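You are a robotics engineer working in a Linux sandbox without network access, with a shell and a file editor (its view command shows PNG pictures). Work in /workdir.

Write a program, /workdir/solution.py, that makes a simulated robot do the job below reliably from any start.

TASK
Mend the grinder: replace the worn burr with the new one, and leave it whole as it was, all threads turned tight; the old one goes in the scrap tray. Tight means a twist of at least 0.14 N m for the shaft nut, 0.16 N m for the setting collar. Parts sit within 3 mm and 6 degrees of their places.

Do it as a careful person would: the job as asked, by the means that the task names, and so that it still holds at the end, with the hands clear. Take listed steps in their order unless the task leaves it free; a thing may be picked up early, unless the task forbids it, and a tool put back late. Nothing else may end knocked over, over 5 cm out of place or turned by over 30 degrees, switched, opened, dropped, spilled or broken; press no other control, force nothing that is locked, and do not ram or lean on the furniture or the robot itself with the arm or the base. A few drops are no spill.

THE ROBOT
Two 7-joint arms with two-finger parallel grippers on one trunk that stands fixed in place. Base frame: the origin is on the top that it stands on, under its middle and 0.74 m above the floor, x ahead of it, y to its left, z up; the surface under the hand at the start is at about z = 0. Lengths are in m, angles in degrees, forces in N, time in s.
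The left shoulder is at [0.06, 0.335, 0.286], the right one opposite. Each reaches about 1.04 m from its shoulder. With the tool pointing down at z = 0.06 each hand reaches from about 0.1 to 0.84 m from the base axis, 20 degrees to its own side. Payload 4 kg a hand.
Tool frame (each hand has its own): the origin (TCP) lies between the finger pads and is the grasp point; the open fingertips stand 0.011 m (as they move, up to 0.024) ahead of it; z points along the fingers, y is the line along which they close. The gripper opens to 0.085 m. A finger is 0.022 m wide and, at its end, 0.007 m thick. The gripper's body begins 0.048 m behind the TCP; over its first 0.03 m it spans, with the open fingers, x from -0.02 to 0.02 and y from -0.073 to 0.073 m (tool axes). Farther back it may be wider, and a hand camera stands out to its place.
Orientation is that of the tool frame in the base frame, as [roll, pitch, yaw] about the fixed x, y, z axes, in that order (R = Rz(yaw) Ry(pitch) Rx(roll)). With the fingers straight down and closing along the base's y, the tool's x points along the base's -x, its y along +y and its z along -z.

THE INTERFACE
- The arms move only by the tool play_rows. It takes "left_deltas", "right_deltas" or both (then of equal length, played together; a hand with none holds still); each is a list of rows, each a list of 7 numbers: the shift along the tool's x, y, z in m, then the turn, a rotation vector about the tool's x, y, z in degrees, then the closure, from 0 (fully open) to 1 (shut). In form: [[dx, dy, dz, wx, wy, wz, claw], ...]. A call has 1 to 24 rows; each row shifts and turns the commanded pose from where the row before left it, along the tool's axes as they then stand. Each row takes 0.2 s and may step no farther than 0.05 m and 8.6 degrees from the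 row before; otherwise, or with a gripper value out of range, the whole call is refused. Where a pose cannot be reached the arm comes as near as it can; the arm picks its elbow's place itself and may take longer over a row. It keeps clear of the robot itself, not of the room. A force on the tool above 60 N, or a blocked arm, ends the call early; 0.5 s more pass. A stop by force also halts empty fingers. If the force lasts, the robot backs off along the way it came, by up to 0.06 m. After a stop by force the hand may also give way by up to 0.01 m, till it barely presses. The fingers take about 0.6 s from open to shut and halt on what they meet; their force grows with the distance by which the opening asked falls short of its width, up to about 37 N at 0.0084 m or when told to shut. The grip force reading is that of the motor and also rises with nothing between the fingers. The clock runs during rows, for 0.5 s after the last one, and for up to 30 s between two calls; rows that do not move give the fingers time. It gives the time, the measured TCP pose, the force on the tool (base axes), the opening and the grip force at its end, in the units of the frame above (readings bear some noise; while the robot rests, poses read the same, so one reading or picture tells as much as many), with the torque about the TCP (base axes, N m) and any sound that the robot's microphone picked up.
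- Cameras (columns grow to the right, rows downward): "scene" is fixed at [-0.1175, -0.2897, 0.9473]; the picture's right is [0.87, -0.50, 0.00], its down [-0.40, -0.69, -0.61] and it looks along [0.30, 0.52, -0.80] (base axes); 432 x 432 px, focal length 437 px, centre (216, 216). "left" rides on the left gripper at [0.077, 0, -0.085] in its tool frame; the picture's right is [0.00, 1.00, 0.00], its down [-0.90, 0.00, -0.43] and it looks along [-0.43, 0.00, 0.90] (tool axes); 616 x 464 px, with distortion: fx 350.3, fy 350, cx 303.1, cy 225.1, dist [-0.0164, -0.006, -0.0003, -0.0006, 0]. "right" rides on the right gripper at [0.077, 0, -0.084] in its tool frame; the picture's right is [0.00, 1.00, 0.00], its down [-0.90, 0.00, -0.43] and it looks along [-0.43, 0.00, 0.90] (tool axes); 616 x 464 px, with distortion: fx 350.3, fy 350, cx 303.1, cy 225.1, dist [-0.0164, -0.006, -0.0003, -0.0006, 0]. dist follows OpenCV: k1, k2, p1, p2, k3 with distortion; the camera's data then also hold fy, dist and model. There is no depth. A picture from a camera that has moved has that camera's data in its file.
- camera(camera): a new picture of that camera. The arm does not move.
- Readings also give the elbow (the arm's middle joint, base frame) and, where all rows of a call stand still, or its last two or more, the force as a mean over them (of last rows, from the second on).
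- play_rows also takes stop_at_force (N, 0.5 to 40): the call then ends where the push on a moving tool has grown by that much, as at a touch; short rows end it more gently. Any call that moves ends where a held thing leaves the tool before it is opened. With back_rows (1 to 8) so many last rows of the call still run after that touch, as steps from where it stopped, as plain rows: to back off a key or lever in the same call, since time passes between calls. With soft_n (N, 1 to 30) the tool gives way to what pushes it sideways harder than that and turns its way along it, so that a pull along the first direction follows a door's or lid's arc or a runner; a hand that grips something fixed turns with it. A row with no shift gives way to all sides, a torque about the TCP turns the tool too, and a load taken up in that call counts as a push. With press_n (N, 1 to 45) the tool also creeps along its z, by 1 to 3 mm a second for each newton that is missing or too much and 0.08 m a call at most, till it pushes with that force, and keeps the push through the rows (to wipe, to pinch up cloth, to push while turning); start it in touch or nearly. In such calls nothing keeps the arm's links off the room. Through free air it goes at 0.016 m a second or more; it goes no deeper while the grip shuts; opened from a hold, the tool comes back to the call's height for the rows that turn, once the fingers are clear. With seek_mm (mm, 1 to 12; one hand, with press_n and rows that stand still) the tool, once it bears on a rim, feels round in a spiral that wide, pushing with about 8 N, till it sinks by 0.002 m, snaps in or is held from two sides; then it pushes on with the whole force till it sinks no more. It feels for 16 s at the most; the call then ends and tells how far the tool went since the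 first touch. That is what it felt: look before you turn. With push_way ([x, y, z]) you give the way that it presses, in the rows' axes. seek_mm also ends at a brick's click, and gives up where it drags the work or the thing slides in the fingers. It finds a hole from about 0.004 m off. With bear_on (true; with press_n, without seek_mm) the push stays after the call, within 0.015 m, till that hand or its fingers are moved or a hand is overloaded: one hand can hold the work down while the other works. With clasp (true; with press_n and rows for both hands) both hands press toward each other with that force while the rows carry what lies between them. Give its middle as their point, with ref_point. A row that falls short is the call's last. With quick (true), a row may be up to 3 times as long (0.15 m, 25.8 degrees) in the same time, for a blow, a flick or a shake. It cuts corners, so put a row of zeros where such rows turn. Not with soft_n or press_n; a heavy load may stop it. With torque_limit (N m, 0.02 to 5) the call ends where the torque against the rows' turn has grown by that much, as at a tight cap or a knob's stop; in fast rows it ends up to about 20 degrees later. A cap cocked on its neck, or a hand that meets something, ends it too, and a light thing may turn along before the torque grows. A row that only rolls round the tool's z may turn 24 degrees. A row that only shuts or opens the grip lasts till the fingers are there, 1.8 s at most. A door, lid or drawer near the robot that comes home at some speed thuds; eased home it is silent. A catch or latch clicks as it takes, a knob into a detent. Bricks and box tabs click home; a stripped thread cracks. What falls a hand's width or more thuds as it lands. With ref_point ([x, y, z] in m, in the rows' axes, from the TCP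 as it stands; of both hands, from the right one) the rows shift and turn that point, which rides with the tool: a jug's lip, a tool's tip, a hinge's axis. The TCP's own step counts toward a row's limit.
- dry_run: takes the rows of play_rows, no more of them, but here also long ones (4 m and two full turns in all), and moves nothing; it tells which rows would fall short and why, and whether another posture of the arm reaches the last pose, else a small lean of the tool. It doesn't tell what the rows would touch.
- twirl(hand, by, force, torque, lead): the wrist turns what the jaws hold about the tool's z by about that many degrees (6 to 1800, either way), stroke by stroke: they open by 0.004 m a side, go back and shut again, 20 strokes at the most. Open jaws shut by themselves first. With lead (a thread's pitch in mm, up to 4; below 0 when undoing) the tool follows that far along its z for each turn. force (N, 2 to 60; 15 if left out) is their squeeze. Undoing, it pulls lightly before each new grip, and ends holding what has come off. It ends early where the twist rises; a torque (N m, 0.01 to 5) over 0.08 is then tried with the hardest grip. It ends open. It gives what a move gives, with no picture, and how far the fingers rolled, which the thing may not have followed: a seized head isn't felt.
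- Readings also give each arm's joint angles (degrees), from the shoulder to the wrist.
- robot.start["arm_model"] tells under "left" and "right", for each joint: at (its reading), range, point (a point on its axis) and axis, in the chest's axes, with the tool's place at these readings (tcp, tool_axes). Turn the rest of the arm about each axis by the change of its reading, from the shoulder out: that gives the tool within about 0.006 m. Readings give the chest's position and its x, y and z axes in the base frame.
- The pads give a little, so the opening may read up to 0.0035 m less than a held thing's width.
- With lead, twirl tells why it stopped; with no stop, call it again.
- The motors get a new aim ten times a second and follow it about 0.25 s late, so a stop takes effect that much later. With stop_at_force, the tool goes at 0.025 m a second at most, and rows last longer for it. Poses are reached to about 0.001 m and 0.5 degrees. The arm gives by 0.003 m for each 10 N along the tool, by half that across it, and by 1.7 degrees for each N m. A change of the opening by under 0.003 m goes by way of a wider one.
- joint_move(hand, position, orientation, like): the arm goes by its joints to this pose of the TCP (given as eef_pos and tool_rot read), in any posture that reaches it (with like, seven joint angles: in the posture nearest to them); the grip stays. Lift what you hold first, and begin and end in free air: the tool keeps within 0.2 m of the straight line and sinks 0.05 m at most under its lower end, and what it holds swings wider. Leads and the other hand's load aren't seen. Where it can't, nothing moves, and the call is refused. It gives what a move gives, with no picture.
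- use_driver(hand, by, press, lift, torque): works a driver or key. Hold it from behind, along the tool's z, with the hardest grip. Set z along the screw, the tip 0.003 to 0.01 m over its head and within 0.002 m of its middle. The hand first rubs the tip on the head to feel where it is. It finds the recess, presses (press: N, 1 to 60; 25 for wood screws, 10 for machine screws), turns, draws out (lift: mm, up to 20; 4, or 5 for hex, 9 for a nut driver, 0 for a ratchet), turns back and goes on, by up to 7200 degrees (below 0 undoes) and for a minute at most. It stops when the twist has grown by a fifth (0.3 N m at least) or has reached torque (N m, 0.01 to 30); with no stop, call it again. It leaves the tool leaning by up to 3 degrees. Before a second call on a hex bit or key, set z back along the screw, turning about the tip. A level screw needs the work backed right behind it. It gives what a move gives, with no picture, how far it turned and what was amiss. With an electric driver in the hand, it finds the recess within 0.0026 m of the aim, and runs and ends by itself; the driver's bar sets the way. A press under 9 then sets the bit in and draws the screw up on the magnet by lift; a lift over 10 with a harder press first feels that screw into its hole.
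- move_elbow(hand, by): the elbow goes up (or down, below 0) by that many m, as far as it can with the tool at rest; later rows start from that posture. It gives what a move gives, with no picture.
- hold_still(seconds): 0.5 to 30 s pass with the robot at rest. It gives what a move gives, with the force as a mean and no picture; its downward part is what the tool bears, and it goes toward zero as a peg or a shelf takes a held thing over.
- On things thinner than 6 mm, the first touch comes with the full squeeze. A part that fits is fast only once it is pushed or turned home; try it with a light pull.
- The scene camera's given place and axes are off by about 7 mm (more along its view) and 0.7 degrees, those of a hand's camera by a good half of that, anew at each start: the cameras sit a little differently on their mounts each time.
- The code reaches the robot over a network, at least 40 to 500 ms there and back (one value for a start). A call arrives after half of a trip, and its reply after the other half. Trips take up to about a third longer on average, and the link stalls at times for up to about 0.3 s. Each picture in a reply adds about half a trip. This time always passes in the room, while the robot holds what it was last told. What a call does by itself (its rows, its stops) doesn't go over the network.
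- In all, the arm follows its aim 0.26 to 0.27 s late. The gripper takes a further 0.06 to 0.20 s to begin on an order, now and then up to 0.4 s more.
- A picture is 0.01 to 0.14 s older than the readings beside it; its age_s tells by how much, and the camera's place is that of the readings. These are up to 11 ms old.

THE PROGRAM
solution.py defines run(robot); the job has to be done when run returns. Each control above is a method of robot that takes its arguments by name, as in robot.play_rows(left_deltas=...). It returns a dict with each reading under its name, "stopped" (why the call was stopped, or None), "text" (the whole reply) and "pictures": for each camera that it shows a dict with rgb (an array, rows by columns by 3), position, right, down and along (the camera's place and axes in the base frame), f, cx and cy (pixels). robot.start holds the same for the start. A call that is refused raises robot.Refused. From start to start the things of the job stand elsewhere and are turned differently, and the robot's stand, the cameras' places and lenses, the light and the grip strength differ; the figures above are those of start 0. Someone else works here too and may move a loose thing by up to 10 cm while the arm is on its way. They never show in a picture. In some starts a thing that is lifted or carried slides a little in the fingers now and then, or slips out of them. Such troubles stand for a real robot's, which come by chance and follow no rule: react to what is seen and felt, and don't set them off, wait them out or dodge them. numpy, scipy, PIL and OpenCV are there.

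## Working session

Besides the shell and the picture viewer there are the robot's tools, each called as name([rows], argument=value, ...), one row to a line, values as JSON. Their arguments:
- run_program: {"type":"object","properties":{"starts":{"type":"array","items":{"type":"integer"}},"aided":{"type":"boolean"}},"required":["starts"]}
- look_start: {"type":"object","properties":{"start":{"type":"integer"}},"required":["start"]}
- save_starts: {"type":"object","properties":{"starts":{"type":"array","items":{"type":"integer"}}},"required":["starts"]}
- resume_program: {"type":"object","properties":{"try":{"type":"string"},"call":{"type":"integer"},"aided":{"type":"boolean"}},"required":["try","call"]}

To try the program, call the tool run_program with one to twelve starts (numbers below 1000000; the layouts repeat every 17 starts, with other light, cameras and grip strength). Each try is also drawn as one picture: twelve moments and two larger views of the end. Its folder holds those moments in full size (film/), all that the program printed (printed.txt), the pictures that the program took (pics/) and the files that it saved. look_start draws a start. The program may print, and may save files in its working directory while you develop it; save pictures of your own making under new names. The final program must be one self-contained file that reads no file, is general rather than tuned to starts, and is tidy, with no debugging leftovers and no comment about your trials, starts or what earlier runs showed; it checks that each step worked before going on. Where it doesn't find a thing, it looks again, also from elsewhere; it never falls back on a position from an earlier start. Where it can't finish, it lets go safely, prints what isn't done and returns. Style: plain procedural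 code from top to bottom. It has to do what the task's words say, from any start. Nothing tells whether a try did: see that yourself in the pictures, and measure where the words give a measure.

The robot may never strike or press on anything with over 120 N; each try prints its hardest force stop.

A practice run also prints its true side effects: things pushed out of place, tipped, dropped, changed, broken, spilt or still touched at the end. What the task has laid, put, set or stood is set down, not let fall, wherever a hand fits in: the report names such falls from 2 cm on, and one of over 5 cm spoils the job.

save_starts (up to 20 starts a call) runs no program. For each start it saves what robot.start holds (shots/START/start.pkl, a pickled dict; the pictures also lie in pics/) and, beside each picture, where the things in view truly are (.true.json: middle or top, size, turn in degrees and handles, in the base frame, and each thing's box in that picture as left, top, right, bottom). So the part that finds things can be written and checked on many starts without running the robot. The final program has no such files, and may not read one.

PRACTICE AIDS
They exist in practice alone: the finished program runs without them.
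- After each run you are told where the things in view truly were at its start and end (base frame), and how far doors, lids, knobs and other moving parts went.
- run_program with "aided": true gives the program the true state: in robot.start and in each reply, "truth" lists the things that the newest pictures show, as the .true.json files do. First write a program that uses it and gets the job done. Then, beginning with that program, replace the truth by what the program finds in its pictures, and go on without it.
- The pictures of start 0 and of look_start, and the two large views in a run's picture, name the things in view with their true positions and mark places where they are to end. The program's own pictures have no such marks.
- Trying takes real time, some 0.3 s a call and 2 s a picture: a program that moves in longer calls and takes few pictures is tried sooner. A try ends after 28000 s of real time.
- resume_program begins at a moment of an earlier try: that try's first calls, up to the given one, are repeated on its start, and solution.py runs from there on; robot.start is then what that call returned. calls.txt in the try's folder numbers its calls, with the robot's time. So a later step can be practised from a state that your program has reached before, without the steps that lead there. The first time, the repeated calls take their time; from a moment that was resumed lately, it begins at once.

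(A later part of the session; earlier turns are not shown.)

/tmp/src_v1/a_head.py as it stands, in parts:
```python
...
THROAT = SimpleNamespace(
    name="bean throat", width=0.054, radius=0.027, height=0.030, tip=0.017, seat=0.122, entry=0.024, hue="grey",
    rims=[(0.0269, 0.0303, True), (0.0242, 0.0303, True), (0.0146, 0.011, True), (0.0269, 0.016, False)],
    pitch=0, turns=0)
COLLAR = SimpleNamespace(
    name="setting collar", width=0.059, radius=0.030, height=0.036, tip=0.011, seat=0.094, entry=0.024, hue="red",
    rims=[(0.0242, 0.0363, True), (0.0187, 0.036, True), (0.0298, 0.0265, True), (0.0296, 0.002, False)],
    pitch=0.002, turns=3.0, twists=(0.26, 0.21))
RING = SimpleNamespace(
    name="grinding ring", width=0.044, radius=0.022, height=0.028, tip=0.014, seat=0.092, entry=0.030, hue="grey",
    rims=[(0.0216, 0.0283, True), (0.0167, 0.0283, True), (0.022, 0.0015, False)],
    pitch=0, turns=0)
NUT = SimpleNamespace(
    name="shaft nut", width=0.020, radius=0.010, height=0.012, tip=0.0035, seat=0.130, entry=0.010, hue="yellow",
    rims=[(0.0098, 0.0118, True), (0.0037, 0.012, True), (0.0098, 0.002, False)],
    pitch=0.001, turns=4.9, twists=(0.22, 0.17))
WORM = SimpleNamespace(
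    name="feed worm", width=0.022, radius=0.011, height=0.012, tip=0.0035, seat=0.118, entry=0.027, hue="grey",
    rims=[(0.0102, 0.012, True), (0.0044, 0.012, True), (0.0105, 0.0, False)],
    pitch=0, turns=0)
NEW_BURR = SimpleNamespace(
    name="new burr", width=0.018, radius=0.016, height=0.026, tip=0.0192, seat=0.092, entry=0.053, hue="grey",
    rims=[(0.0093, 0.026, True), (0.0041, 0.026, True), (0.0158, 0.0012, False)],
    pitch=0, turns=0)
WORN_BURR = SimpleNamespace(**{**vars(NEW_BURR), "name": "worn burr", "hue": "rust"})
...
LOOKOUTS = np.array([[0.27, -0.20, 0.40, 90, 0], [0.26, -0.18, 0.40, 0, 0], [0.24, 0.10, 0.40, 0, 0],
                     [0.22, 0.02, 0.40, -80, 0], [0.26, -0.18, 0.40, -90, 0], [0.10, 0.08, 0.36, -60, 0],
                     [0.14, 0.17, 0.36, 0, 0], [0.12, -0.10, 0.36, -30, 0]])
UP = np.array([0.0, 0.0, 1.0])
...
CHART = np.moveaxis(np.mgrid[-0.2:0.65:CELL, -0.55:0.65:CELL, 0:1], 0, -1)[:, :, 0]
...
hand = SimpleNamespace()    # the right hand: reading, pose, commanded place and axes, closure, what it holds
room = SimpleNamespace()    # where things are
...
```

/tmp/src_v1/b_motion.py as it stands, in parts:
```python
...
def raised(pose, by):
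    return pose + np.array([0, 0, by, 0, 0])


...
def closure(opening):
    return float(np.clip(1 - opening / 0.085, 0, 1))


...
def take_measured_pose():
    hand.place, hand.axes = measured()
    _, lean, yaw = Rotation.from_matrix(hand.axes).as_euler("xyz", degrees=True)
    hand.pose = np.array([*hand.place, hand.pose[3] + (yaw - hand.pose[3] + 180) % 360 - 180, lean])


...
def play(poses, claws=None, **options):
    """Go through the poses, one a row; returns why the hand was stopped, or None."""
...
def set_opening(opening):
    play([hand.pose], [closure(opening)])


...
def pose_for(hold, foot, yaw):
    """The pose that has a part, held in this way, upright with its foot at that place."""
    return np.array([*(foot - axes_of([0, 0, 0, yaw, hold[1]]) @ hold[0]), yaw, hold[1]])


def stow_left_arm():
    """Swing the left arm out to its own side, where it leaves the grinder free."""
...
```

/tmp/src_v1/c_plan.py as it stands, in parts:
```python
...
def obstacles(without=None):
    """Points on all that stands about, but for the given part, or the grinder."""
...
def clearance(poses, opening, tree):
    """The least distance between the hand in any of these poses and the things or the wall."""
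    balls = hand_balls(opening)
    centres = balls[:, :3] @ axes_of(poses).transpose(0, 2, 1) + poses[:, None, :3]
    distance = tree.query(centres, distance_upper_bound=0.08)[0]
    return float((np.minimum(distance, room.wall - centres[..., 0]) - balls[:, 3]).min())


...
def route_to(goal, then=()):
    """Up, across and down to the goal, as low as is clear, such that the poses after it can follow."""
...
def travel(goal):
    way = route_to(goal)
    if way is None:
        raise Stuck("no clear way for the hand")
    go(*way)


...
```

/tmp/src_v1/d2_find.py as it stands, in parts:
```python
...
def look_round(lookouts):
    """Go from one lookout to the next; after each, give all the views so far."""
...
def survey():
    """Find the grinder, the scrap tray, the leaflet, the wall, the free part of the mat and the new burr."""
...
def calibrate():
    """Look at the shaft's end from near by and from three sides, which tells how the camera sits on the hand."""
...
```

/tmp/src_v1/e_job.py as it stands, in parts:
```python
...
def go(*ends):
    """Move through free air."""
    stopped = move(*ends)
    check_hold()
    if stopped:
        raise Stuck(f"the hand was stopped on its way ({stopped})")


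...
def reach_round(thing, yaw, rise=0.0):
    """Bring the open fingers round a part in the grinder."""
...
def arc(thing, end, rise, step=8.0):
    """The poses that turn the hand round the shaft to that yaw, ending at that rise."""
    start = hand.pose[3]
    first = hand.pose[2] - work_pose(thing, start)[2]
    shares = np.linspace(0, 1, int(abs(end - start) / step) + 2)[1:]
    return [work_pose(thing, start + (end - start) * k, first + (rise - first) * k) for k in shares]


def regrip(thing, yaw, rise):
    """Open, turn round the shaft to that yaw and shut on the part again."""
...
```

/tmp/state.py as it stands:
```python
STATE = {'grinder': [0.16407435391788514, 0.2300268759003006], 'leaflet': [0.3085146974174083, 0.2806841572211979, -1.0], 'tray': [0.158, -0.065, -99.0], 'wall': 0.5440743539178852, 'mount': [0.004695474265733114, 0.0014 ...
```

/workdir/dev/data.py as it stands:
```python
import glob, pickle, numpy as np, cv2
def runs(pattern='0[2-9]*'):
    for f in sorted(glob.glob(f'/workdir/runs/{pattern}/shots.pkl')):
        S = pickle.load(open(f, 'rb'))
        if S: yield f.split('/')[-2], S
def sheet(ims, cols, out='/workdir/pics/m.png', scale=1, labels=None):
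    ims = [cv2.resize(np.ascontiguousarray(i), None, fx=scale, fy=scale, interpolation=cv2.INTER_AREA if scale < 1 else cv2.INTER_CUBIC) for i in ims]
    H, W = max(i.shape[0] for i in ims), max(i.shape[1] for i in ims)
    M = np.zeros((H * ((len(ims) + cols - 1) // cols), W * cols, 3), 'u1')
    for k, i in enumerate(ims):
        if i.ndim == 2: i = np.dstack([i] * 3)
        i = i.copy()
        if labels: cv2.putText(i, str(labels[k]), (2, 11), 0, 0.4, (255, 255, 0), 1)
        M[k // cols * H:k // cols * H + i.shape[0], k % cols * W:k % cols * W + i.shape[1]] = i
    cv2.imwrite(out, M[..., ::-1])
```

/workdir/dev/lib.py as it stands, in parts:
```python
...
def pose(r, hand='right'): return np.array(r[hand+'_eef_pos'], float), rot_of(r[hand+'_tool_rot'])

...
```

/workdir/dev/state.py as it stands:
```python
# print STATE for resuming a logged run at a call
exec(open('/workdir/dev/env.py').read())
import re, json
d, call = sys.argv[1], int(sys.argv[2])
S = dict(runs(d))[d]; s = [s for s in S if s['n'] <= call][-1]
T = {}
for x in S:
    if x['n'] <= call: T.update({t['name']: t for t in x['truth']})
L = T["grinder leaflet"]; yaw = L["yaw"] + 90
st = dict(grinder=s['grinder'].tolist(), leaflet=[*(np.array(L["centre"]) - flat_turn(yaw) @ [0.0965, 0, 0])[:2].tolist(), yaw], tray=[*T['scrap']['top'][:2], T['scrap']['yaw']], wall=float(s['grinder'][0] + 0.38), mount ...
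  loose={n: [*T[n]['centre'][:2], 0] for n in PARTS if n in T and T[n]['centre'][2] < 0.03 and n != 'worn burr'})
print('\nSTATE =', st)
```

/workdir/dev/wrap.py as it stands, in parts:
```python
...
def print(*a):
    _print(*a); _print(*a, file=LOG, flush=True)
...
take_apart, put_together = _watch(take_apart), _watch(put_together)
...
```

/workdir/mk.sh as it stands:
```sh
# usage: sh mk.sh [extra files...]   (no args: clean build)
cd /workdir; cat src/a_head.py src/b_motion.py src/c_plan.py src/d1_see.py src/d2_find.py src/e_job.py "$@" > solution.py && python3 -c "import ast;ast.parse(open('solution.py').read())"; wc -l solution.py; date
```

```bash
cd /workdir && for d in runs/02[6-9]* runs/03*; do [ -f $d/log.txt ] || continue; echo "## $d"; awk '/== put_together shaft nut/,/== put_together grinding/' $d/log.txt | grep "screw_on/play" | tail -4 | sed -E 's/^([0-9]+) \S+ ([0-9]+) ([0-9.]{1,5})[0-9]* t \S+ \[[^]]*\] \[[^,]*, [^,]*, ([^]]*)\] F (\[[^]]*\]) T (\S+) w (\S+) (.{0,18}).*/\1 rows \2 lim \3 yaw \4 F \5 T \6 w \7 \8/' ; done
```

```text
## runs/026_start0
## runs/027_start106
282 rows 14 lim 0.22 yaw -91.6 F [-0.9, 0.4, 4.6] T 0.04 w 0.0199   [('ft nut', [0.0
284 rows 24 lim 0.23 yaw -91.4 F [2.0, 4.5, 0.7] T 0.02 w 0.0196   [('ft nut', [0.0
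286 rows 24 lim 0.26 yaw -89.6 F [0.3, 1.8, 0.4] T -0.07 w 0.0191 stopped in row 24 
288 rows 24 lim 0.21 yaw -22.6 F [0.6, 2.3, -0.4] T -0.05 w 0.0198 stopped in row 2 (
## runs/027_start109
## runs/027_start110
## runs/027_start112
285 rows 14 lim 0.24 yaw -91.5 F [-2.4, 1.4, 3.0] T 0.03 w 0.0193   [('ft nut', [0.1
287 rows 24 lim 0.23 yaw -91.2 F [1.2, 3.8, -0.2] T 0.02 w 0.0193   [('ft nut', [0.1
289 rows 24 lim 0.26 yaw -87.2 F [0.3, 0.2, 1.7] T -0.03 w 0.0193 stopped in row 24 
291 rows 24 lim 0.2 yaw -23.7 F [0.6, -0.9, 0.9] T -0.11 w 0.0197 stopped in row 2 (
## runs/029_start120
## runs/029_start121
## runs/029_start122
## runs/029_start124
## runs/029_start125
## runs/029_start126
## runs/029_start128
## runs/029_start130
## runs/029_start131
## runs/029_start132
## runs/029_start133
## runs/029_start134
## runs/030_start109
## runs/030_start110
## runs/030_start132
## runs/030_start200
## runs/030_start201
## runs/030_start202
## runs/031_start109
335 rows 14 lim 0.25 yaw -91.7 F [-1.0, -1.5, 3.8] T -0.01 w 0.0188   [('ft nut', [0.0
337 rows 24 lim 0.22 yaw -91.4 F [-2.3, 3.9, 0.0] T 0.01 w 0.0193   [('ft nut', [0.0
339 rows 24 lim 0.25 yaw -84.4 F [1.3, -0.2, -0.6] T -0.04 w 0.0193 stopped in row 23 
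341 rows 24 lim 0.12 yaw -22.4 F [-0.4, 0.4, 0.9] T -0.07 w 0.0197 stopped in row 2 (
## runs/031_start110
412 rows 19 lim 0.22 yaw -102.2 F [0.0, -2.8, -0.4] T 0.01 w 0.0188   [('ft nut', [0.0
414 rows 19 lim 0.22 yaw -101.9 F [2.4, 1.2, 1.0] T 0.05 w 0.0201   [('ft nut', [0.0
416 rows 19 lim 0.16 yaw -57.5 F [-0.3, 0.5, -0.3] T -0.03 w 0.0191 stopped in row 4 (
418 rows 19 lim 0.23 yaw -56.9 F [0.9, -0.8, 0.0] T 0.01 w 0.0193 stopped in row 4 (
## runs/031_start132
347 rows 24 lim 0.23 yaw -101.8 F [1.7, 3.5, 0.2] T -0.01 w 0.0191   [('ft nut', [0.1
349 rows 24 lim 0.25 yaw -101.8 F [1.5, 2.9, -0.2] T 0.15 w 0.0191   [('ft nut', [0.1
351 rows 24 lim 0.23 yaw -40.8 F [-0.2, -0.2, 0.4] T -0.03 w 0.0197 stopped in row 4 (
353 rows 24 lim 0.28 yaw -40.5 F [1.3, 1.0, -0.1] T -0.04 w 0.0189 stopped in row 4 (
## runs/031_start202
293 rows 14 lim 0.24 yaw -91.3 F [-1.6, 4.6, 0.4] T 0.01 w 0.0191   [('ft nut', [0.1
295 rows 24 lim 0.22 yaw -91.5 F [0.5, 0.1, -1.0] T 0.0 w 0.0191   [('ft nut', [0.1
297 rows 24 lim 0.2 yaw -85.0 F [0.5, 0.4, 0.0] T -0.03 w 0.0191 stopped in row 23 
299 rows 24 lim 0.19 yaw -49.9 F [0.2, -0.3, -0.3] T -0.01 w 0.0194 stopped in row 11 
## runs/031_start203
294 rows 24 lim 0.21 yaw -91.4 F [4.4, 1.6, 0.1] T 0.11 w 0.0191   [('ft nut', [0.1
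296 rows 24 lim 0.16 yaw -91.4 F [2.7, 1.7, 0.2] T 0.07 w 0.0186   [('ft nut', [0.1
298 rows 24 lim 0.13 yaw -22.8 F [0.9, -0.6, -1.2] T 0.0 w 0.0193 stopped in row 2 (
300 rows 24 lim 0.19 yaw -24.3 F [0.4, 0.3, 0.3] T 0.04 w 0.0193 stopped in row 3 (
## runs/031_start204
286 rows 14 lim 0.21 yaw -91.8 F [-3.3, 1.4, -0.4] T 0.04 w 0.0193   [('ft nut', [0.1
288 rows 24 lim 0.22 yaw -91.4 F [-0.1, 0.8, 0.9] T 0.02 w 0.0193   [('ft nut', [0.1
290 rows 24 lim 0.2 yaw -82.5 F [0.7, 0.8, 0.4] T 0.0 w 0.0193 stopped in row 22 
292 rows 24 lim 0.19 yaw -46.3 F [-0.6, 0.2, 0.5] T 0.02 w 0.0193 stopped in row 10 
```

```bash
cd /workdir && cat > /tmp/g.py <<'E'
exec(open('/workdir/dev/env.py').read())
for n,S in runs('0[23]*'):
    g=[(s.get('part'),s['reading']['right_gripper_force']) for s in S if s.get('part') and 'reading' in s]
    if g: print(n, np.round(np.median([x[1] for x in g]),1), [x[1] for x in g if x[0]=='shaft nut'])
E
python3 /tmp/g.py; ls runs/031_start203; tail -30 runs/031_start203/printed.txt; cat runs/031_start203/calls.txt | sed -n 284,290p | cut -c1-400
```

```text
026_start0 36.7 [37.0, 36.5, 36.9]
027_start106 32.7 [32.6, 32.5, 32.8]
027_start109 42.7 [42.6, 42.7]
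027_start110 22.7 [22.7, 22.8]
027_start112 38.7 [38.9, 38.8, 39.0]
029_start120 24.7 []
029_start121 36.8 []
029_start122 29.9 []
029_start124 29.6 []
029_start125 25.7 []
029_start126 40.3 []
029_start128 41.8 []
029_start130 33.7 []
029_start131 30.5 []
029_start132 36.5 []
029_start133 44.6 []
029_start134 29.7 []
calls.txt
film
film.png
log.txt
pics
printed.txt
shots.pkl
solution.py
the grinder is mended
end t 874.2 calls 392 strokes -91.5 16.5 axis [0.16407435 0.23002688]
284 621.0 s play_rows
285 624.8 s play_rows
286 631.4 s play_rows
287 634.9 s play_rows
288 641.0 s play_rows
289 644.7 s play_rows
290 651.3 s play_rowsTraceback (most recent call last):
  File "/tmp/g.py", line 2, in <module>
    for n,S in runs('0[23]*'):
               ~~~~^^^^^^^^^^
  File "/workdir/dev/data.py", line 4, in runs
    S = pickle.load(open(f, 'rb'))
EOFError: Ran out of input
```

```bash
cd /workdir && cat dev/data.py; find runs -name shots.pkl -size 0 -delete; python3 /tmp/g.py | tail -14; for d in runs/031_start110 runs/031_start132 runs/031_start204; do echo "## $d"; awk '/== put_together shaft nut/,/== put_together grinding/' $d/log.txt | grep "screw_on/" | tail -9 | cut -c1-130,131-420 | sed -E 's/stopped in row ([0-9]+).*\[\(/STOP \1 [(/'; done
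```

```text
import glob, pickle, numpy as np, cv2
def runs(pattern='0[2-9]*'):
    for f in sorted(glob.glob(f'/workdir/runs/{pattern}/shots.pkl')):
        S = pickle.load(open(f, 'rb'))
        if S: yield f.split('/')[-2], S
def sheet(ims, cols, out='/workdir/pics/m.png', scale=1, labels=None):
    ims = [cv2.resize(np.ascontiguousarray(i), None, fx=scale, fy=scale, interpolation=cv2.INTER_AREA if scale < 1 else cv2.INTER_CUBIC) for i in ims]
    H, W = max(i.shape[0] for i in ims), max(i.shape[1] for i in ims)
    M = np.zeros((H * ((len(ims) + cols - 1) // cols), W * cols, 3), 'u1')
    for k, i in enumerate(ims):
        if i.ndim == 2: i = np.dstack([i] * 3)
        i = i.copy()
        if labels: cv2.putText(i, str(labels[k]), (2, 11), 0, 0.4, (255, 255, 0), 1)
        M[k // cols * H:k // cols * H + i.shape[0], k % cols * W:k % cols * W + i.shape[1]] = i
    cv2.imwrite(out, M[..., ::-1])
029_start125 25.7 []
029_start126 40.3 []
029_start128 41.8 []
029_start130 33.7 []
029_start131 30.5 []
029_start132 36.5 []
029_start133 44.6 []
029_start134 29.7 []
031_start109 42.6 [42.7, 42.4]
031_start110 22.9 [23.0, 23.2]
031_start132 36.5 [36.8, 37.1]
031_start202 25.7 [25.3, 25.7]
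031_start203 22.1 [22.1, 22.1]
031_start204 25.7 [26.1, 25.7]
## runs/031_start110
411 f/screw_on/regrip/play 10 t 803.2 [0.0671, 0.2268, 0.1571] [179.7, 10.0, -48.0] F [-0.4, -1.1, -0.2] T 0.0 w 0.0188   [('ft nut', [0.064, 0.23, 0.136], -12.0, 0)]
412 put_together/f/screw_on/play 19 0.22 t 807.6 [0.063, 0.2258, 0.1569] [-180.0, 9.7, -102.2] F [0.0, -2.8, -0.4] T 0.01 w 0.0188   [('ft nut', [0.064, 0.23, 0.136], -66.0, 0)]
413 f/screw_on/regrip/play 10 t 810.9 [0.0667, 0.2271, 0.1586] [180.0, 10.0, -48.0] F [1.1, 1.4, 0.8] T 0.0 w 0.0201   [('ft nut', [0.064, 0.23, 0.136], -66.0, 0)]
414 put_together/f/screw_on/play 19 0.22 t 816.2 [0.0632, 0.2258, 0.1586] [179.9, 10.0, -101.9] F [2.4, 1.2, 1.0] T 0.05 w 0.0201   [('ft nut', [0.064, 0.23, 0.136], -116.0, 0)]
415 f/screw_on/regrip/play 10 t 819.5 [0.066, 0.2278, 0.1579] [-179.9, 9.8, -48.0] F [-1.5, -1.6, 0.4] T 0.06 w 0.0191   [('ft nut', [0.064, 0.23, 0.136], -116.0, 0)]
416 put_together/f/screw_on/play 19 0.16 t 821.7 [0.0658, 0.2273, 0.1578] [-180.0, 10.3, -57.5] F [-0.3, 0.5, -0.3] T -0.03 w 0.0191 STOP 4 [('ft nut', [0.064, 0.23, 0.136], -125.0, 0)]
417 f/screw_on/regrip/play 5 t 824.1 [0.067, 0.227, 0.1572] [-180.0, 9.9, -48.0] F [0.6, -2.5, -0.2] T -0.01 w 0.0196   [('ft nut', [0.064, 0.23, 0.136], -125.0, 0)]
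418 put_together/f/screw_on/play 19 0.23 t 825.8 [0.0654, 0.2277, 0.1572] [-179.9, 9.7, -56.9] F [0.9, -0.8, 0.0] T 0.01 w 0.0193 STOP 4 [('ft nut', [0.064, 0.23, 0.136], -126.0, 0)]
419 f/screw_on/set_opening/play 1 t 827.2 [0.0654, 0.2277, 0.1572] [-179.8, 9.7, -56.9] F [0.4, 0.1, -0.3] T 0.0 w 0.0303   [('ft nut', [0.064, 0.23, 0.136], -126.0, 0)]
## runs/031_start132
346 f/screw_on/regrip/play 12 t 660.4 [0.1173, 0.2278, 0.1581] [-179.7, 9.9, -33.0] F [1.7, 3.0, 0.3] T -0.01 w 0.0191   [('ft nut', [0.114, 0.23, 0.136], -68.0, 180)]
347 put_together/f/screw_on/play 24 0.23 t 665.8 [0.1132, 0.2262, 0.158] [-179.8, 10.2, -101.8] F [1.7, 3.5, 0.2] T -0.01 w 0.0191   [('ft nut', [0.114, 0.23, 0.136], -137.0, 180)]
348 f/screw_on/regrip/play 12 t 669.5 [0.1166, 0.2282, 0.1586] [-179.9, 9.9, -32.8] F [1.2, 2.5, 0.3] T -0.03 w 0.0191   [('ft nut', [0.114, 0.23, 0.136], -137.0, 180)]
349 put_together/f/screw_on/play 24 0.25 t 675.3 [0.1133, 0.2266, 0.1587] [-179.7, 10.2, -101.8] F [1.5, 2.9, -0.2] T 0.15 w 0.0191   [('ft nut', [0.114, 0.23, 0.136], 153.0, 180)]
350 f/screw_on/regrip/play 12 t 679.4 [0.1165, 0.2286, 0.1578] [180.0, 10.2, -32.8] F [0.4, 3.4, -0.1] T -0.01 w 0.0197   [('ft nut', [0.114, 0.23, 0.136], 153.0, 180)]
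351 put_together/f/screw_on/play 24 0.23 t 681.1 [0.1162, 0.2283, 0.1578] [-179.9, 10.1, -40.8] F [-0.2, -0.2, 0.4] T -0.03 w 0.0197 STOP 4 [('ft nut', [0.114, 0.23, 0.136], 144.0, 180)]
352 f/screw_on/regrip/play 4 t 682.9 [0.1173, 0.2277, 0.1577] [-179.8, 10.1, -33.0] F [0.0, 3.0, -0.3] T -0.06 w 0.0189   [('ft nut', [0.114, 0.23, 0.136], 145.0, 180)]
353 put_together/f/screw_on/play 24 0.28 t 684.5 [0.117, 0.2276, 0.1579] [-179.9, 10.2, -40.5] F [1.3, 1.0, -0.1] T -0.04 w 0.0189 STOP 4 [('ft nut', [0.114, 0.23, 0.136], 141.0, 180)]
354 f/screw_on/set_opening/play 1 t 685.9 [0.117, 0.2276, 0.1578] [-179.9, 10.2, -40.0] F [0.0, 0.6, -0.7] T 0.01 w 0.0301   [('ft nut', [0.114, 0.23, 0.136], 142.0, 180)]
## runs/031_start204
285 f/screw_on/regrip/play 17 t 625.6 [0.1679, 0.2309, 0.1601] [-179.7, 10.2, 16.6] F [-0.4, 3.2, 0.8] T 0.01 w 0.019   [('ft nut', [0.164, 0.23, 0.136], -163.0, 0)]
286 put_together/f/screw_on/play 14 0.21 t 629.1 [0.1639, 0.2261, 0.1596] [179.8, 10.1, -91.8] F [-3.3, 1.4, -0.4] T 0.04 w 0.0193   [('ft nut', [0.164, 0.23, 0.136], 89.0, 0)]
287 f/screw_on/regrip/play 12 t 632.9 [0.1684, 0.2281, 0.1595] [-179.7, 10.0, -22.3] F [1.3, 2.3, -0.4] T 0.0 w 0.0193   [('ft nut', [0.164, 0.23, 0.136], 88.0, 0)]
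288 put_together/f/screw_on/play 24 0.22 t 638.4 [0.1637, 0.2253, 0.1589] [-179.6, 9.9, -91.4] F [-0.1, 0.8, 0.9] T 0.02 w 0.0193   [('ft nut', [0.164, 0.23, 0.136], 18.0, 0)]
289 f/screw_on/regrip/play 12 t 642.0 [0.1671, 0.2286, 0.1583] [-179.9, 9.8, -22.6] F [1.5, 3.2, 0.3] T 0.02 w 0.0193   [('ft nut', [0.164, 0.23, 0.136], 17.0, 0)]
290 put_together/f/screw_on/play 24 0.2 t 648.7 [0.1644, 0.2263, 0.1578] [-179.6, 10.3, -82.5] F [0.7, 0.8, 0.4] T 0.0 w 0.0193 STOP 22 [('ft nut', [0.164, 0.23, 0.136], -43.0, 0)]
291 f/screw_on/regrip/play 11 t 652.0 [0.1668, 0.2286, 0.1571] [-179.7, 9.8, -22.3] F [0.8, 1.4, -0.1] T 0.03 w 0.0199   [('ft nut', [0.164, 0.23, 0.136], -43.0, 0)]
292 put_together/f/screw_on/play 24 0.19 t 655.0 [0.1666, 0.2275, 0.1577] [180.0, 10.1, -46.3] F [-0.6, 0.2, 0.5] T 0.02 w 0.0193 STOP 10 [('ft nut', [0.164, 0.23, 0.136], -45.0, 0)]
293 f/screw_on/set_opening/play 1 t 657.0 [0.1664, 0.2276, 0.1566] [180.0, 10.1, -46.3] F [-1.3, -0.8, 0.9] T 0.0 w 0.0302   [('ft nut', [0.164, 0.23, 0.136], -45.0, 0)]
```

```bash
cd /workdir && awk '/== take_apart shaft nut/,/== take_apart feed/' runs/031_start203/log.txt | head -16 | cut -c1-220; python3 dev/state.py 031_start203 283 > /tmp/state283.py; cat /tmp/state283.py
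cat > dev/t_twist.py <<'E'


def restore(the_robot, yaw):
    global robot
    robot = the_robot
    hand.reading, hand.part, hand.claw, hand.pose = robot.start, None, 0.0, np.array([0, 0, 0, yaw, 0])
    take_measured_pose()
    S = STATE
    room.grinder, room.leaflet, room.tray, room.wall = np.array(S["grinder"]), np.array(S["leaflet"]), np.array(S["tray"]), S["wall"]
    room.loose, room.empty, room.felt, room.mount, room.shift, room.mat = {}, [], [], np.array(S["mount"]), np.array(S["shift"]), np.array(S["mat"])
    room.middle, room.low, room.high = -37.5, -91.5, 16.5
def nut(r): return [t["yaw"] for t in r.get("truth", []) if t["name"] == "shaft nut"]
def run(the_robot):
    restore(the_robot, -22.5); robot.watch = "shaft nut"; hand.claw = 1.0
    r = robot.hold_still(seconds=2); print(r["text"])
    print("still", [robot.hold_still(seconds=1)["right_torque"][2] for _ in range(6)])
    play(arc(NUT, -65, 0, 3.0))
    for k in range(13):
        play(arc(NUT, hand.pose[3] - 3, 0, 3.5)); a = hand.reading["right_torque"][2]
        b = [robot.hold_still(seconds=0.5) for _ in range(2)]
        print(round(hand.pose[3]), "T", a, [x["right_torque"][2] for x in b], "nut", nut(b[-1]), b[-1]["right_gripper_force"])
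    for step in (1.0, 3.0, 8.0):
        for limit in (0.12, 0.14, 0.16, 0.18, 0.2, 0.22):
            regrip(NUT, -30, 0)
            s = play(arc(NUT, -30 - min(step * 20, 50), 0, step), torque_limit=limit)
            print("step", step, "limit", limit, (s or "")[:18], round(hand.pose[3] + 30, 1), "T", hand.reading["right_torque"][2], nut(hand.reading))
E
sh mk.sh /tmp/state283.py dev/t_twist.py dev/wrap.py
```

```text
== take_apart shaft nut call 107 t 199.6
108 unscrew/reach_round/set_opening/play 1 t 201.1 [0.3083, -0.1814, 0.0801] [-179.8, 10.0, -37.6] F [0.0, 0.5, 0.4] T 0.03 w 0.03   [('ft nut', [0.164, 0.23, 0.136], -90.0, 0)]
109 reach_round/travel/route_to/reachable dry_run every row is in reach
110 travel/go/move/play 18 t 205.5 [0.1628, 0.2277, 0.1897] [179.9, 9.8, -91.4] F [-0.3, 0.1, -0.4] T -0.02 w 0.03   [('ft nut', [0.164, 0.23, 0.136], -90.0, 0)]
111 reach_round/feel_down/move/play 1 6 t 207.3 [0.1639, 0.2261, 0.1574] [179.9, 9.8, -91.4] F [-0.4, 0.4, 0.0] T -0.02 w 0.03   [('ft nut', [0.164, 0.23, 0.136], -90.0, 0)]
112 reach_round/settle/move/play 1 t 208.1 [0.1639, 0.2262, 0.1578] [179.9, 9.9, -91.4] F [0.1, -0.3, -0.4] T 0.01 w 0.03   [('ft nut', [0.164, 0.23, 0.136], -90.0, 0)]
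113 take_off/unscrew/regrip/play 4 t 209.7 [0.1638, 0.2264, 0.1572] [179.9, 9.9, -91.8] F [-0.6, 0.7, 1.5] T 0.01 w 0.0194   [('ft nut', [0.164, 0.23, 0.136], -90.0, 0)]
114 take_apart/take_off/unscrew/play 14 t 213.1 [0.1679, 0.2309, 0.1573] [180.0, 10.0, 16.7] F [-1.5, 2.7, 0.0] T -0.02 w 0.0194   [('ft nut', [0.164, 0.23, 0.136], 16.0, 0)]
115 take_off/unscrew/regrip/play 17 t 217.5 [0.164, 0.2261, 0.1579] [180.0, 10.0, -91.6] F [-1.4, 0.6, 0.7] T -0.02 w 0.0194   [('ft nut', [0.164, 0.23, 0.136], 16.0, 0)]
116 take_apart/take_off/unscrew/play 14 t 220.9 [0.1677, 0.231, 0.1581] [-179.9, 9.8, 16.7] F [-1.8, 3.1, -0.3] T -0.02 w 0.0194   [('ft nut', [0.164, 0.23, 0.136], 124.0, 0)]
117 take_off/unscrew/regrip/play 17 t 225.6 [0.1639, 0.2253, 0.1581] [180.0, 9.8, -91.5] F [-2.0, -0.6, -0.1] T 0.0 w 0.0194   [('ft nut', [0.164, 0.23, 0.136], 124.0, 0)]
118 take_apart/take_off/unscrew/play 14 t 228.9 [0.1688, 0.2313, 0.1583] [-179.9, 10.1, 16.3] F [-0.8, 1.5, 2.6] T 0.0 w 0.0194   [('ft nut', [0.164, 0.23, 0.136], -128.0, 0)]
119 take_off/unscrew/regrip/play 17 t 233.4 [0.1638, 0.2257, 0.1587] [179.9, 10.1, -91.7] F [-2.6, 0.5, -0.3] T -0.05 w 0.0194   [('ft nut', [0.164, 0.23, 0.136], -128.0, 0)]
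120 take_apart/take_off/unscrew/play 14 t 236.8 [0.1683, 0.2313, 0.1587] [179.9, 10.1, 16.3] F [-1.3, 1.5, -0.1] T 0.0 w 0.0194   [('ft nut', [0.164, 0.23, 0.137], -20.0, 0)]
121 take_off/unscrew/regrip/play 17 t 241.5 [0.1639, 0.2252, 0.1572] [179.8, 10.1, -91.4] F [-2.9, 0.0, 0.4] T 0.01 w 0.0194   [('ft nut', [0.164, 0.23, 0.137], -20.0, 0)]
122 take_apart/take_off/unscrew/play 14 t 245.7 [0.1684, 0.2314, 0.1579] [179.9, 9.8, 16.6] F [-1.0, 1.3, -2.5] T 0.01 w 0.0194   [('ft nut', [0.164, 0.23, 0.137], 88.0, 0)]

STATE = {'grinder': [0.16407435391788514, 0.2300268759003006], 'leaflet': [0.3085146974174083, 0.2806841572211979, -1.0], 'tray': [0.158, -0.065, -99.0], 'wall': 0.5440743539178852, 'mount': [0.004695474265733114, 0.001467455047709592, -0.0024648401885527292, -0.010382348972825358, 0.00020306901534051852, 0.0012345759598022324], 'shift': [0.00018863737408314485, 0.0009218821203425542, 0.0], 'mat': [-0.10014891624450684, 0.06260094046592712], 'loose': {'bean throat': [0.224, 0.075, 0], 'setting collar': [0.326, -0.051, 0], 'grinding ring': [0.3, -0.175, 0]}}
1089 solution.py
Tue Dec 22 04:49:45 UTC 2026
```

resume_program(try="031_start203", call=283, aided=true)

```text
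start 203: the program crashed; ended at 534 s after 8 calls; force stops 3, the hardest at 74 N; side effects: none; picture: runs/032_start203/film.png
truly, at the start (base frame, m): new burr middle [0.144, 0.127, 0.013], turned -94.0 degrees; bean throat middle [0.164, 0.23, 0.137], turned -90.0 degrees; shaft nut middle [0.164, 0.23, 0.136], turned -90.0 degrees; setting collar middle [0.164, 0.23, 0.112], turned -90.0 degrees; scrap top [0.158, -0.065, 0.004], turned -99.0 degrees; grinder leaflet middle [0.405, 0.279, 0.133], turned -91.0 degrees; scrap tray middle [0.158, -0.065, 0.014], turned -99.0 degrees
truly, at the end (base frame, m): new burr middle [0.144, 0.127, 0.013], turned -94.0 degrees; feed worm middle [0.164, 0.23, 0.124], turned -90.0 degrees; grinding ring middle [0.164, 0.23, 0.106], turned -90.0 degrees; bean throat middle [0.224, 0.075, 0.015], turned -90.0 degrees; shaft nut middle [0.164, 0.23, 0.136], turned -90.0 degrees; scrap top [0.158, -0.065, 0.004], turned -99.0 degrees; scrap tray middle [0.158, -0.065, 0.014], turned -99.0 degrees
t: 524.2
left_eef_pos: [0.0978, 0.7501, 0.41]
left_tool_rot: [179.9, 0.0, 180.0]
left_contact_force: [-0.5, 1.1, 0.2]
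left_mean force: [-0.16, 0.01, -0.13]
left_torque: [0.01, -0.02, -0.03]
left_grip_width: 0.0853
left_gripper_force: 0.0
left_joint angles: [-81.9, 14.8, 4.5, 70.3, -1.1, 94.8, -93.9]
left_elbow: [0.0718, 0.4357, 0.6935]
right_eef_pos: [-0.0143, 0.1463, 0.332]
right_tool_rot: [-179.1, 13.0, 37.5]
right_contact_force: [-0.6, 0.2, -0.4]
right_mean force: [-0.03, 0.15, 0.04]
right_torque: [-0.02, -0.01, -0.04]
right_grip_width: 0.0
right_gripper_force: 17.8
right_joint angles: [111.0, 30.6, 35.7, 66.4, -26.6, 97.2, -41.7]
right_elbow: [-0.0135, -0.127, 0.6444]
chest position: [-0.0001, 0.0001, 0.2859]
chest axes: [[1.0, 0.0, 0.0], [0.0, 1.0, 0.0], [0.0, 0.0, 1.0]]
hardest press of base, trunk or arm so far: 33 N
stops so far: 13, the hardest at 74 N
still [-0.02, -0.02, -0.01, -0.01, -0.01, 0.03]
end t 521.6 calls 7 strokes -91.5 16.5 axis [0.16407435 0.23002688]
Traceback (most recent call last):
  File "solution.py", line 1086, in run
    try: _run(Proxy(r))
         ~~~~^^^^^^^^^^
  File "solution.py", line 1038, in run
    play(arc(NUT, -65, 0, 3.0))
    ~~~~^^^^^^^^^^^^^^^^^^^^^^^
  File "solution.py", line 120, in play
    hand.reading = robot.play_rows(right_deltas=rows, **options)
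                   ~~~~~~~~~~~~~~~^^^^^^^^^^^^^^^^^^^^^^^^^^^^^^
  File "solution.py", line 1061, in call
    r = getattr(s.r, name)(**kw); s.n += 1
Refused: row 1 steps farther than a row can; nothing moved
```

```bash
cd /workdir && cat > dev/t_twist.py <<'E'


def begin(the_robot):
    global robot
    robot = the_robot
    hand.reading, hand.part, hand.claw, hand.pose = robot.start, None, 0.0, np.array([0, 0, 0, 180.0, 0])
    take_measured_pose()
    room.grinder, room.leaflet, room.tray, room.wall = None, None, None, np.inf
    room.loose, room.empty, room.felt, room.mount, room.shift = {}, [], [], np.zeros(6), np.zeros(3)
    stow_left_arm(); survey(); calibrate()
def nut(r): return [t["yaw"] for t in r.get("truth", []) if t["name"] == "shaft nut"]
def run(the_robot):
    begin(the_robot)
    take_apart(THROAT); robot.watch = "shaft nut"
    g = next(t for t in robot.start["truth"] if t["name"] == "setting collar")["centre"]
    room.grinder = np.array(g[:2])
    reach_round(NUT, -70); regrip(NUT, -70, 0)
    print("grip", hand.reading["right_gripper_force"])
    out = []
    for k in range(14):
        play(arc(NUT, hand.pose[3] + 2.5, 0, 3.5)); out.append((round(hand.pose[3]), hand.reading["right_torque"][2], *nut(hand.reading)))
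    print("undo", out); out = []
    for k in range(26):
        play(arc(NUT, hand.pose[3] - 2.5, 0, 3.5)); out.append((round(hand.pose[3]), hand.reading["right_torque"][2], *nut(hand.reading)))
    print("do", out)
    for step in (1.0, 3.0, 8.0):
        for limit in (0.12, 0.14, 0.16, 0.18, 0.2, 0.22):
            regrip(NUT, -30, 0)
            s = play(arc(NUT, -30 - min(step * 20, 50), 0, step), torque_limit=limit)
            print("step", step, "limit", limit, (s or "")[:18], round(hand.pose[3] + 30, 1), "T", hand.reading["right_torque"][2], nut(hand.reading))
    regrip(NUT, -70, 0); out = []
    for k in range(14):
        play(arc(NUT, hand.pose[3] + 2.5, 0, 3.5)); out.append((round(hand.pose[3]), hand.reading["right_torque"][2], *nut(hand.reading)))
    print("undo", out)
    set_opening(0.03); go(raised(hand.pose, 0.05))
E
sh mk.sh dev/t_twist.py dev/wrap.py
```

```text
1096 solution.py
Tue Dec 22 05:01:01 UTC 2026
```

run_program(starts=[203,109], aided=true)

```text
start 203: the program ran to its end; ended at 212 s after 157 calls; force stops 0; side effects: none; picture: runs/033_start203/film.png
truly, at the start (base frame, m): new burr middle [0.144, 0.127, 0.013], turned -94.0 degrees; bean throat middle [0.164, 0.23, 0.137], turned -90.0 degrees; shaft nut middle [0.164, 0.23, 0.136], turned -90.0 degrees; setting collar middle [0.164, 0.23, 0.112], turned -90.0 degrees; scrap top [0.158, -0.065, 0.004], turned -99.0 degrees; grinder leaflet middle [0.405, 0.279, 0.133], turned -91.0 degrees; scrap tray middle [0.158, -0.065, 0.014], turned -99.0 degrees
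truly, at the end (base frame, m): new burr middle [0.144, 0.127, 0.013], turned -94.0 degrees; feed worm middle [0.164, 0.23, 0.124], turned -95.0 degrees; grinding ring middle [0.164, 0.23, 0.106], turned -90.0 degrees; bean throat middle [0.226, 0.076, 0.015], turned -90.0 degrees; shaft nut middle [0.164, 0.23, 0.136], turned -103.0 degrees; setting collar middle [0.164, 0.23, 0.112], turned -90.0 degrees; worn burr middle [0.164, 0.23, 0.105], turned -91.0 degrees; scrap top [0.158, -0.065, 0.004], turned -99.0 degrees; grinder leaflet middle [0.405, 0.279, 0.133], turned -91.0 degrees; scrap tray middle [0.158, -0.065, 0.014], turned -99.0 degrees
grip 22.1
undo [(-68, 0.03, -90.0), (-65, -0.02, -90.0), (-62, 0.03, -90.0), (-60, -0.04, -90.0), (-58, 0.04, -90.0), (-55, -0.06, -90.0), (-52, -0.07, -89.0), (-50, -0.07, -87.0), (-48, -0.04, -84.0), (-45, -0.07, -82.0), (-42, -0.06, -80.0), (-40, -0.01, -77.0), (-38, -0.07, -75.0), (-35, 0.02, -72.0)]
do [(-38, 0.06, -74.0), (-40, 0.03, -76.0), (-42, 0.04, -78.0), (-45, 0.07, -80.0), (-48, 0.09, -82.0), (-50, 0.08, -84.0), (-52, 0.07, -86.0), (-55, 0.09, -88.0), (-58, 0.12, -90.0), (-60, 0.09, -92.0), (-62, 0.07, -94.0), (-65, 0.12, -95.0), (-68, 0.17, -95.0), (-70, 0.11, -96.0), (-72, 0.06, -96.0), (-75, 0.06, -96.0), (-78, 0.06, -96.0), (-80, 0.03, -96.0), (-82, 0.03, -96.0), (-85, 0.06, -96.0), (-88, 0.03, -96.0), (-90, 0.0, -96.0), (-92, -0.02, -96.0), (-95, 0.0, -96.0), (-98, 0.04, -96.0), (-100, 0.16, -97.0)]
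step 1.0 limit 0.12 stopped in row 3 ( -0.3 T 0.01 [-97.0]
step 1.0 limit 0.14  -20.0 T 0.01 [-98.0]
step 1.0 limit 0.16  -20.0 T 0.06 [-99.0]
step 1.0 limit 0.18 stopped in row 3 ( -0.8 T 0.03 [-100.0]
step 1.0 limit 0.2  -20.0 T 0.09 [-101.0]
step 1.0 limit 0.22  -20.0 T 0.05 [-102.0]
step 3.0 limit 0.12 stopped in row 3 ( -1.8 T -0.08 [-102.0]
step 3.0 limit 0.14 stopped in row 3 ( -2.2 T -0.01 [-102.0]
step 3.0 limit 0.16 stopped in row 3 ( -2.5 T 0.03 [-103.0]
step 3.0 limit 0.18 stopped in row 3 ( -3.0 T 0.04 [-103.0]
step 3.0 limit 0.2 stopped in row 3 ( -4.7 T 0.07 [-103.0]
step 3.0 limit 0.22  -50.0 T 0.09 [-104.0]
step 8.0 limit 0.12 stopped in row 2 ( -2.7 T -0.01 [-104.0]
step 8.0 limit 0.14 stopped in row 2 ( -3.8 T 0.03 [-104.0]
step 8.0 limit 0.16 stopped in row 3 ( -4.3 T 0.0 [-104.0]
step 8.0 limit 0.18 stopped in row 3 ( -5.2 T 0.09 [-104.0]
step 8.0 limit 0.2 stopped in row 3 ( -6.8 T 0.03 [-104.0]
step 8.0 limit 0.22  -50.0 T 0.07 [-105.0]
undo [(-68, -0.11, -105.0), (-65, -0.14, -104.0), (-62, -0.15, -104.0), (-60, -0.16, -104.0), (-58, -0.13, -103.0), (-55, -0.04, -103.0), (-52, -0.13, -103.0), (-50, -0.03, -103.0), (-48, -0.06, -103.0), (-45, -0.03, -103.0), (-42, -0.01, -103.0), (-40, -0.07, -103.0), (-38, -0.01, -103.0), (-35, 0.06, -103.0)]
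end t 211.9 calls 157 strokes -91.5 16.5 axis [0.164 0.23 ]

start 109: the program ran to its end; ended at 238 s after 159 calls; force stops 0; side effects: none; picture: runs/033_start109/film.png
truly, at the start (base frame, m): bean throat middle [0.064, 0.13, 0.137], turned -90.0 degrees; shaft nut middle [0.064, 0.13, 0.136], turned -90.0 degrees; setting collar middle [0.064, 0.13, 0.112], turned -90.0 degrees; scrap top [0.176, -0.193, 0.004], turned -77.0 degrees; grinder leaflet middle [0.237, 0.134, 0.133], turned -88.0 degrees; scrap tray middle [0.176, -0.193, 0.014], turned -77.0 degrees
truly, at the end (base frame, m): feed worm middle [0.064, 0.13, 0.124], turned -89.0 degrees; grinding ring middle [0.064, 0.13, 0.106], turned -90.0 degrees; shaft nut middle [0.064, 0.13, 0.136], turned -75.0 degrees; setting collar middle [0.064, 0.13, 0.112], turned -90.0 degrees; worn burr middle [0.064, 0.13, 0.105], turned -90.0 degrees; scrap top [0.176, -0.193, 0.004], turned -77.0 degrees; grinder leaflet middle [0.237, 0.134, 0.133], turned -88.0 degrees; scrap tray middle [0.176, -0.193, 0.014], turned -77.0 degrees
grip 43.1
undo [(-68, -0.06, -89.0), (-65, -0.03, -86.0), (-62, -0.08, -83.0), (-60, -0.05, -81.0), (-58, -0.07, -78.0), (-55, -0.07, -76.0), (-52, -0.04, -74.0), (-50, -0.03, -71.0), (-48, -0.02, -69.0), (-45, -0.03, -66.0), (-42, -0.07, -64.0), (-40, -0.09, -62.0), (-38, -0.03, -59.0), (-35, -0.01, -56.0)]
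do [(-38, 0.04, -59.0), (-40, 0.0, -62.0), (-42, 0.01, -64.0), (-45, 0.05, -67.0), (-48, 0.06, -69.0), (-50, 0.03, -72.0), (-52, 0.04, -74.0), (-55, 0.04, -77.0), (-58, 0.08, -79.0), (-60, 0.04, -82.0), (-62, 0.09, -84.0), (-65, 0.02, -86.0), (-68, 0.13, -89.0), (-70, 0.13, -91.0), (-72, 0.19, -93.0), (-75, 0.19, -96.0), (-78, 0.22, -97.0), (-80, 0.23, -97.0), (-82, 0.1, -98.0), (-85, 0.09, -98.0), (-88, 0.09, -98.0), (-90, 0.02, -98.0), (-92, 0.01, -98.0), (-95, -0.01, -98.0), (-98, 0.15, -98.0), (-100, 0.22, -99.0)]
step 1.0 limit 0.12 stopped in row 2 ( -0.3 T -0.04 [-99.0]
step 1.0 limit 0.14 stopped in row 3 ( -0.2 T -0.1 [-100.0]
step 1.0 limit 0.16 stopped in row 2 ( -0.5 T -0.09 [-101.0]
step 1.0 limit 0.18 stopped in row 2 ( 0.0 T -0.02 [-101.0]
step 1.0 limit 0.2 stopped in row 2 ( 0.2 T -0.09 [-101.0]
step 1.0 limit 0.22 stopped in row 3 ( -0.6 T -0.05 [-101.0]
step 3.0 limit 0.12 stopped in row 2 ( -0.3 T -0.12 [-101.0]
step 3.0 limit 0.14 stopped in row 2 ( -0.4 T -0.21 [-102.0]
step 3.0 limit 0.16 stopped in row 2 ( -1.0 T -0.15 [-103.0]
step 3.0 limit 0.18 stopped in row 2 ( -1.2 T -0.08 [-103.0]
step 3.0 limit 0.2 stopped in row 3 ( -2.2 T -0.12 [-104.0]
step 3.0 limit 0.22 stopped in row 3 ( -2.4 T -0.08 [-104.0]
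step 8.0 limit 0.12 stopped in row 2 ( -1.3 T -0.2 [-104.0]
step 8.0 limit 0.14 stopped in row 2 ( -2.5 T -0.16 [-105.0]
step 8.0 limit 0.16 stopped in row 2 ( -3.1 T -0.17 [-106.0]
step 8.0 limit 0.18 stopped in row 2 ( -4.1 T -0.18 [-107.0]
step 8.0 limit 0.2 stopped in row 3 ( -5.2 T -0.23 [-109.0]
step 8.0 limit 0.22 stopped in row 3 ( -7.4 T -0.15 [-109.0]
undo [(-68, -0.28, -108.0), (-65, -0.29, -105.0), (-62, -0.28, -103.0), (-60, -0.16, -101.0), (-58, -0.21, -98.0), (-55, -0.16, -95.0), (-52, -0.13, -93.0), (-50, -0.14, -91.0), (-48, -0.03, -88.0), (-45, -0.11, -85.0), (-42, -0.06, -82.0), (-40, -0.09, -80.0), (-38, -0.06, -77.0), (-35, -0.06, -75.0)]
end t 237.9 calls 159 strokes -91.5 16.5 axis [0.064 0.13 ]
```

```bash
cd /workdir && cat > dev/begin.py <<'E'


def begin(the_robot):
    global robot
    robot = the_robot
    hand.reading, hand.part, hand.claw, hand.pose = robot.start, None, 0.0, np.array([0, 0, 0, 180.0, 0])
    take_measured_pose()
    room.grinder, room.leaflet, room.tray, room.wall = None, None, None, np.inf
    room.loose, room.empty, room.felt, room.mount, room.shift = {}, [], [], np.zeros(6), np.zeros(3)
    stow_left_arm(); survey(); calibrate()
E
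cat > dev/t_drop.py <<'E'


def truth(name):
    r = robot.camera(camera="right")
    return next((t for t in r["truth"] if t["name"] == name), None)
def run(the_robot):
    begin(the_robot)
    rng = np.random.default_rng(int(abs(room.mount[0]) * 1e9))
    natural = rng.random() < 0.5
    print("natural", natural)
    for thing in (NEW_BURR, THROAT, COLLAR, RING, NUT, WORM, WORN_BURR):
        robot.watch = thing.name
        try:
            (fetch if thing is NEW_BURR else take_off)(thing)
            tree = obstacles()
            spots = CHART[::10, ::10][room.free[::10, ::10] > 0.05]
            spots = spots[(spots[:, 0] > 0.12) & (spots[:, 1] < room.grinder[1]) & (tree.query(spots)[0] > 0.06) & (np.linalg.norm(spots[:, :2] - room.grinder, axis=1) < 0.4)]
            for _ in range(30):
                spot = spots[rng.integers(len(spots))]; height = rng.uniform(0.08, 0.18)
                pose = pose_for(hand.hold, spot + height * UP, room.middle + rng.uniform(-30, 30))
                if not natural: pose[4] += rng.choice([-1, 1]) * rng.uniform(25, 50)
                way = route_to(pose)
                if way and clearance(pose[None], 0.085, tree) > 0.02: break
            go(*way)
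            d = np.array([*rng.normal(size=2), 0, 0, 0]); d *= 0.02 / np.linalg.norm(d)
            hand.part = None
            play([hand.pose + d * k for k in (0, 0.5, 1, 1, 1, 1, 1, 1)], [closure(thing.width + 0.012)] * 8)
        except Lost:
            print("lost")
        except Stuck as why:
            print("stuck", why); continue
        hand.part = None
        robot.hold_still(seconds=2); t = truth(thing.name); set_opening(0.085)
        for pose in LOOKOUTS[[1, 4, 2, 3]]:
            if t is None: travel(pose); t = truth(thing.name)
        if t is None: print(thing.name, "gone"); continue
        c = np.array(t["centre"])
        room.loose[thing.name] = thing, c * [1, 1, 0]
        for dyaw, up in ((0, 0.09), (rng.choice([-70, 70]), 0.13)):
            way = route_to(np.array([c[0], c[1], up + c[2], room.middle + dyaw, 10]))
            if way: go(*way); t = truth(thing.name) or t
        print(thing.name, "from", np.round(spot[:2], 2), round(height, 2), "moved", np.round(np.linalg.norm(c[:2] - spot[:2]), 3), t["centre"], "tilt", t["tilt"], "yaw", t["yaw"], "then", np.round(np.linalg.norm(c - t["centre"]), 3))
    for views in look_round(LOOKOUTS): pass
E
sh mk.sh dev/begin.py dev/t_drop.py dev/wrap.py
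```

```text
1114 solution.py
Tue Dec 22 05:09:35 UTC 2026
```

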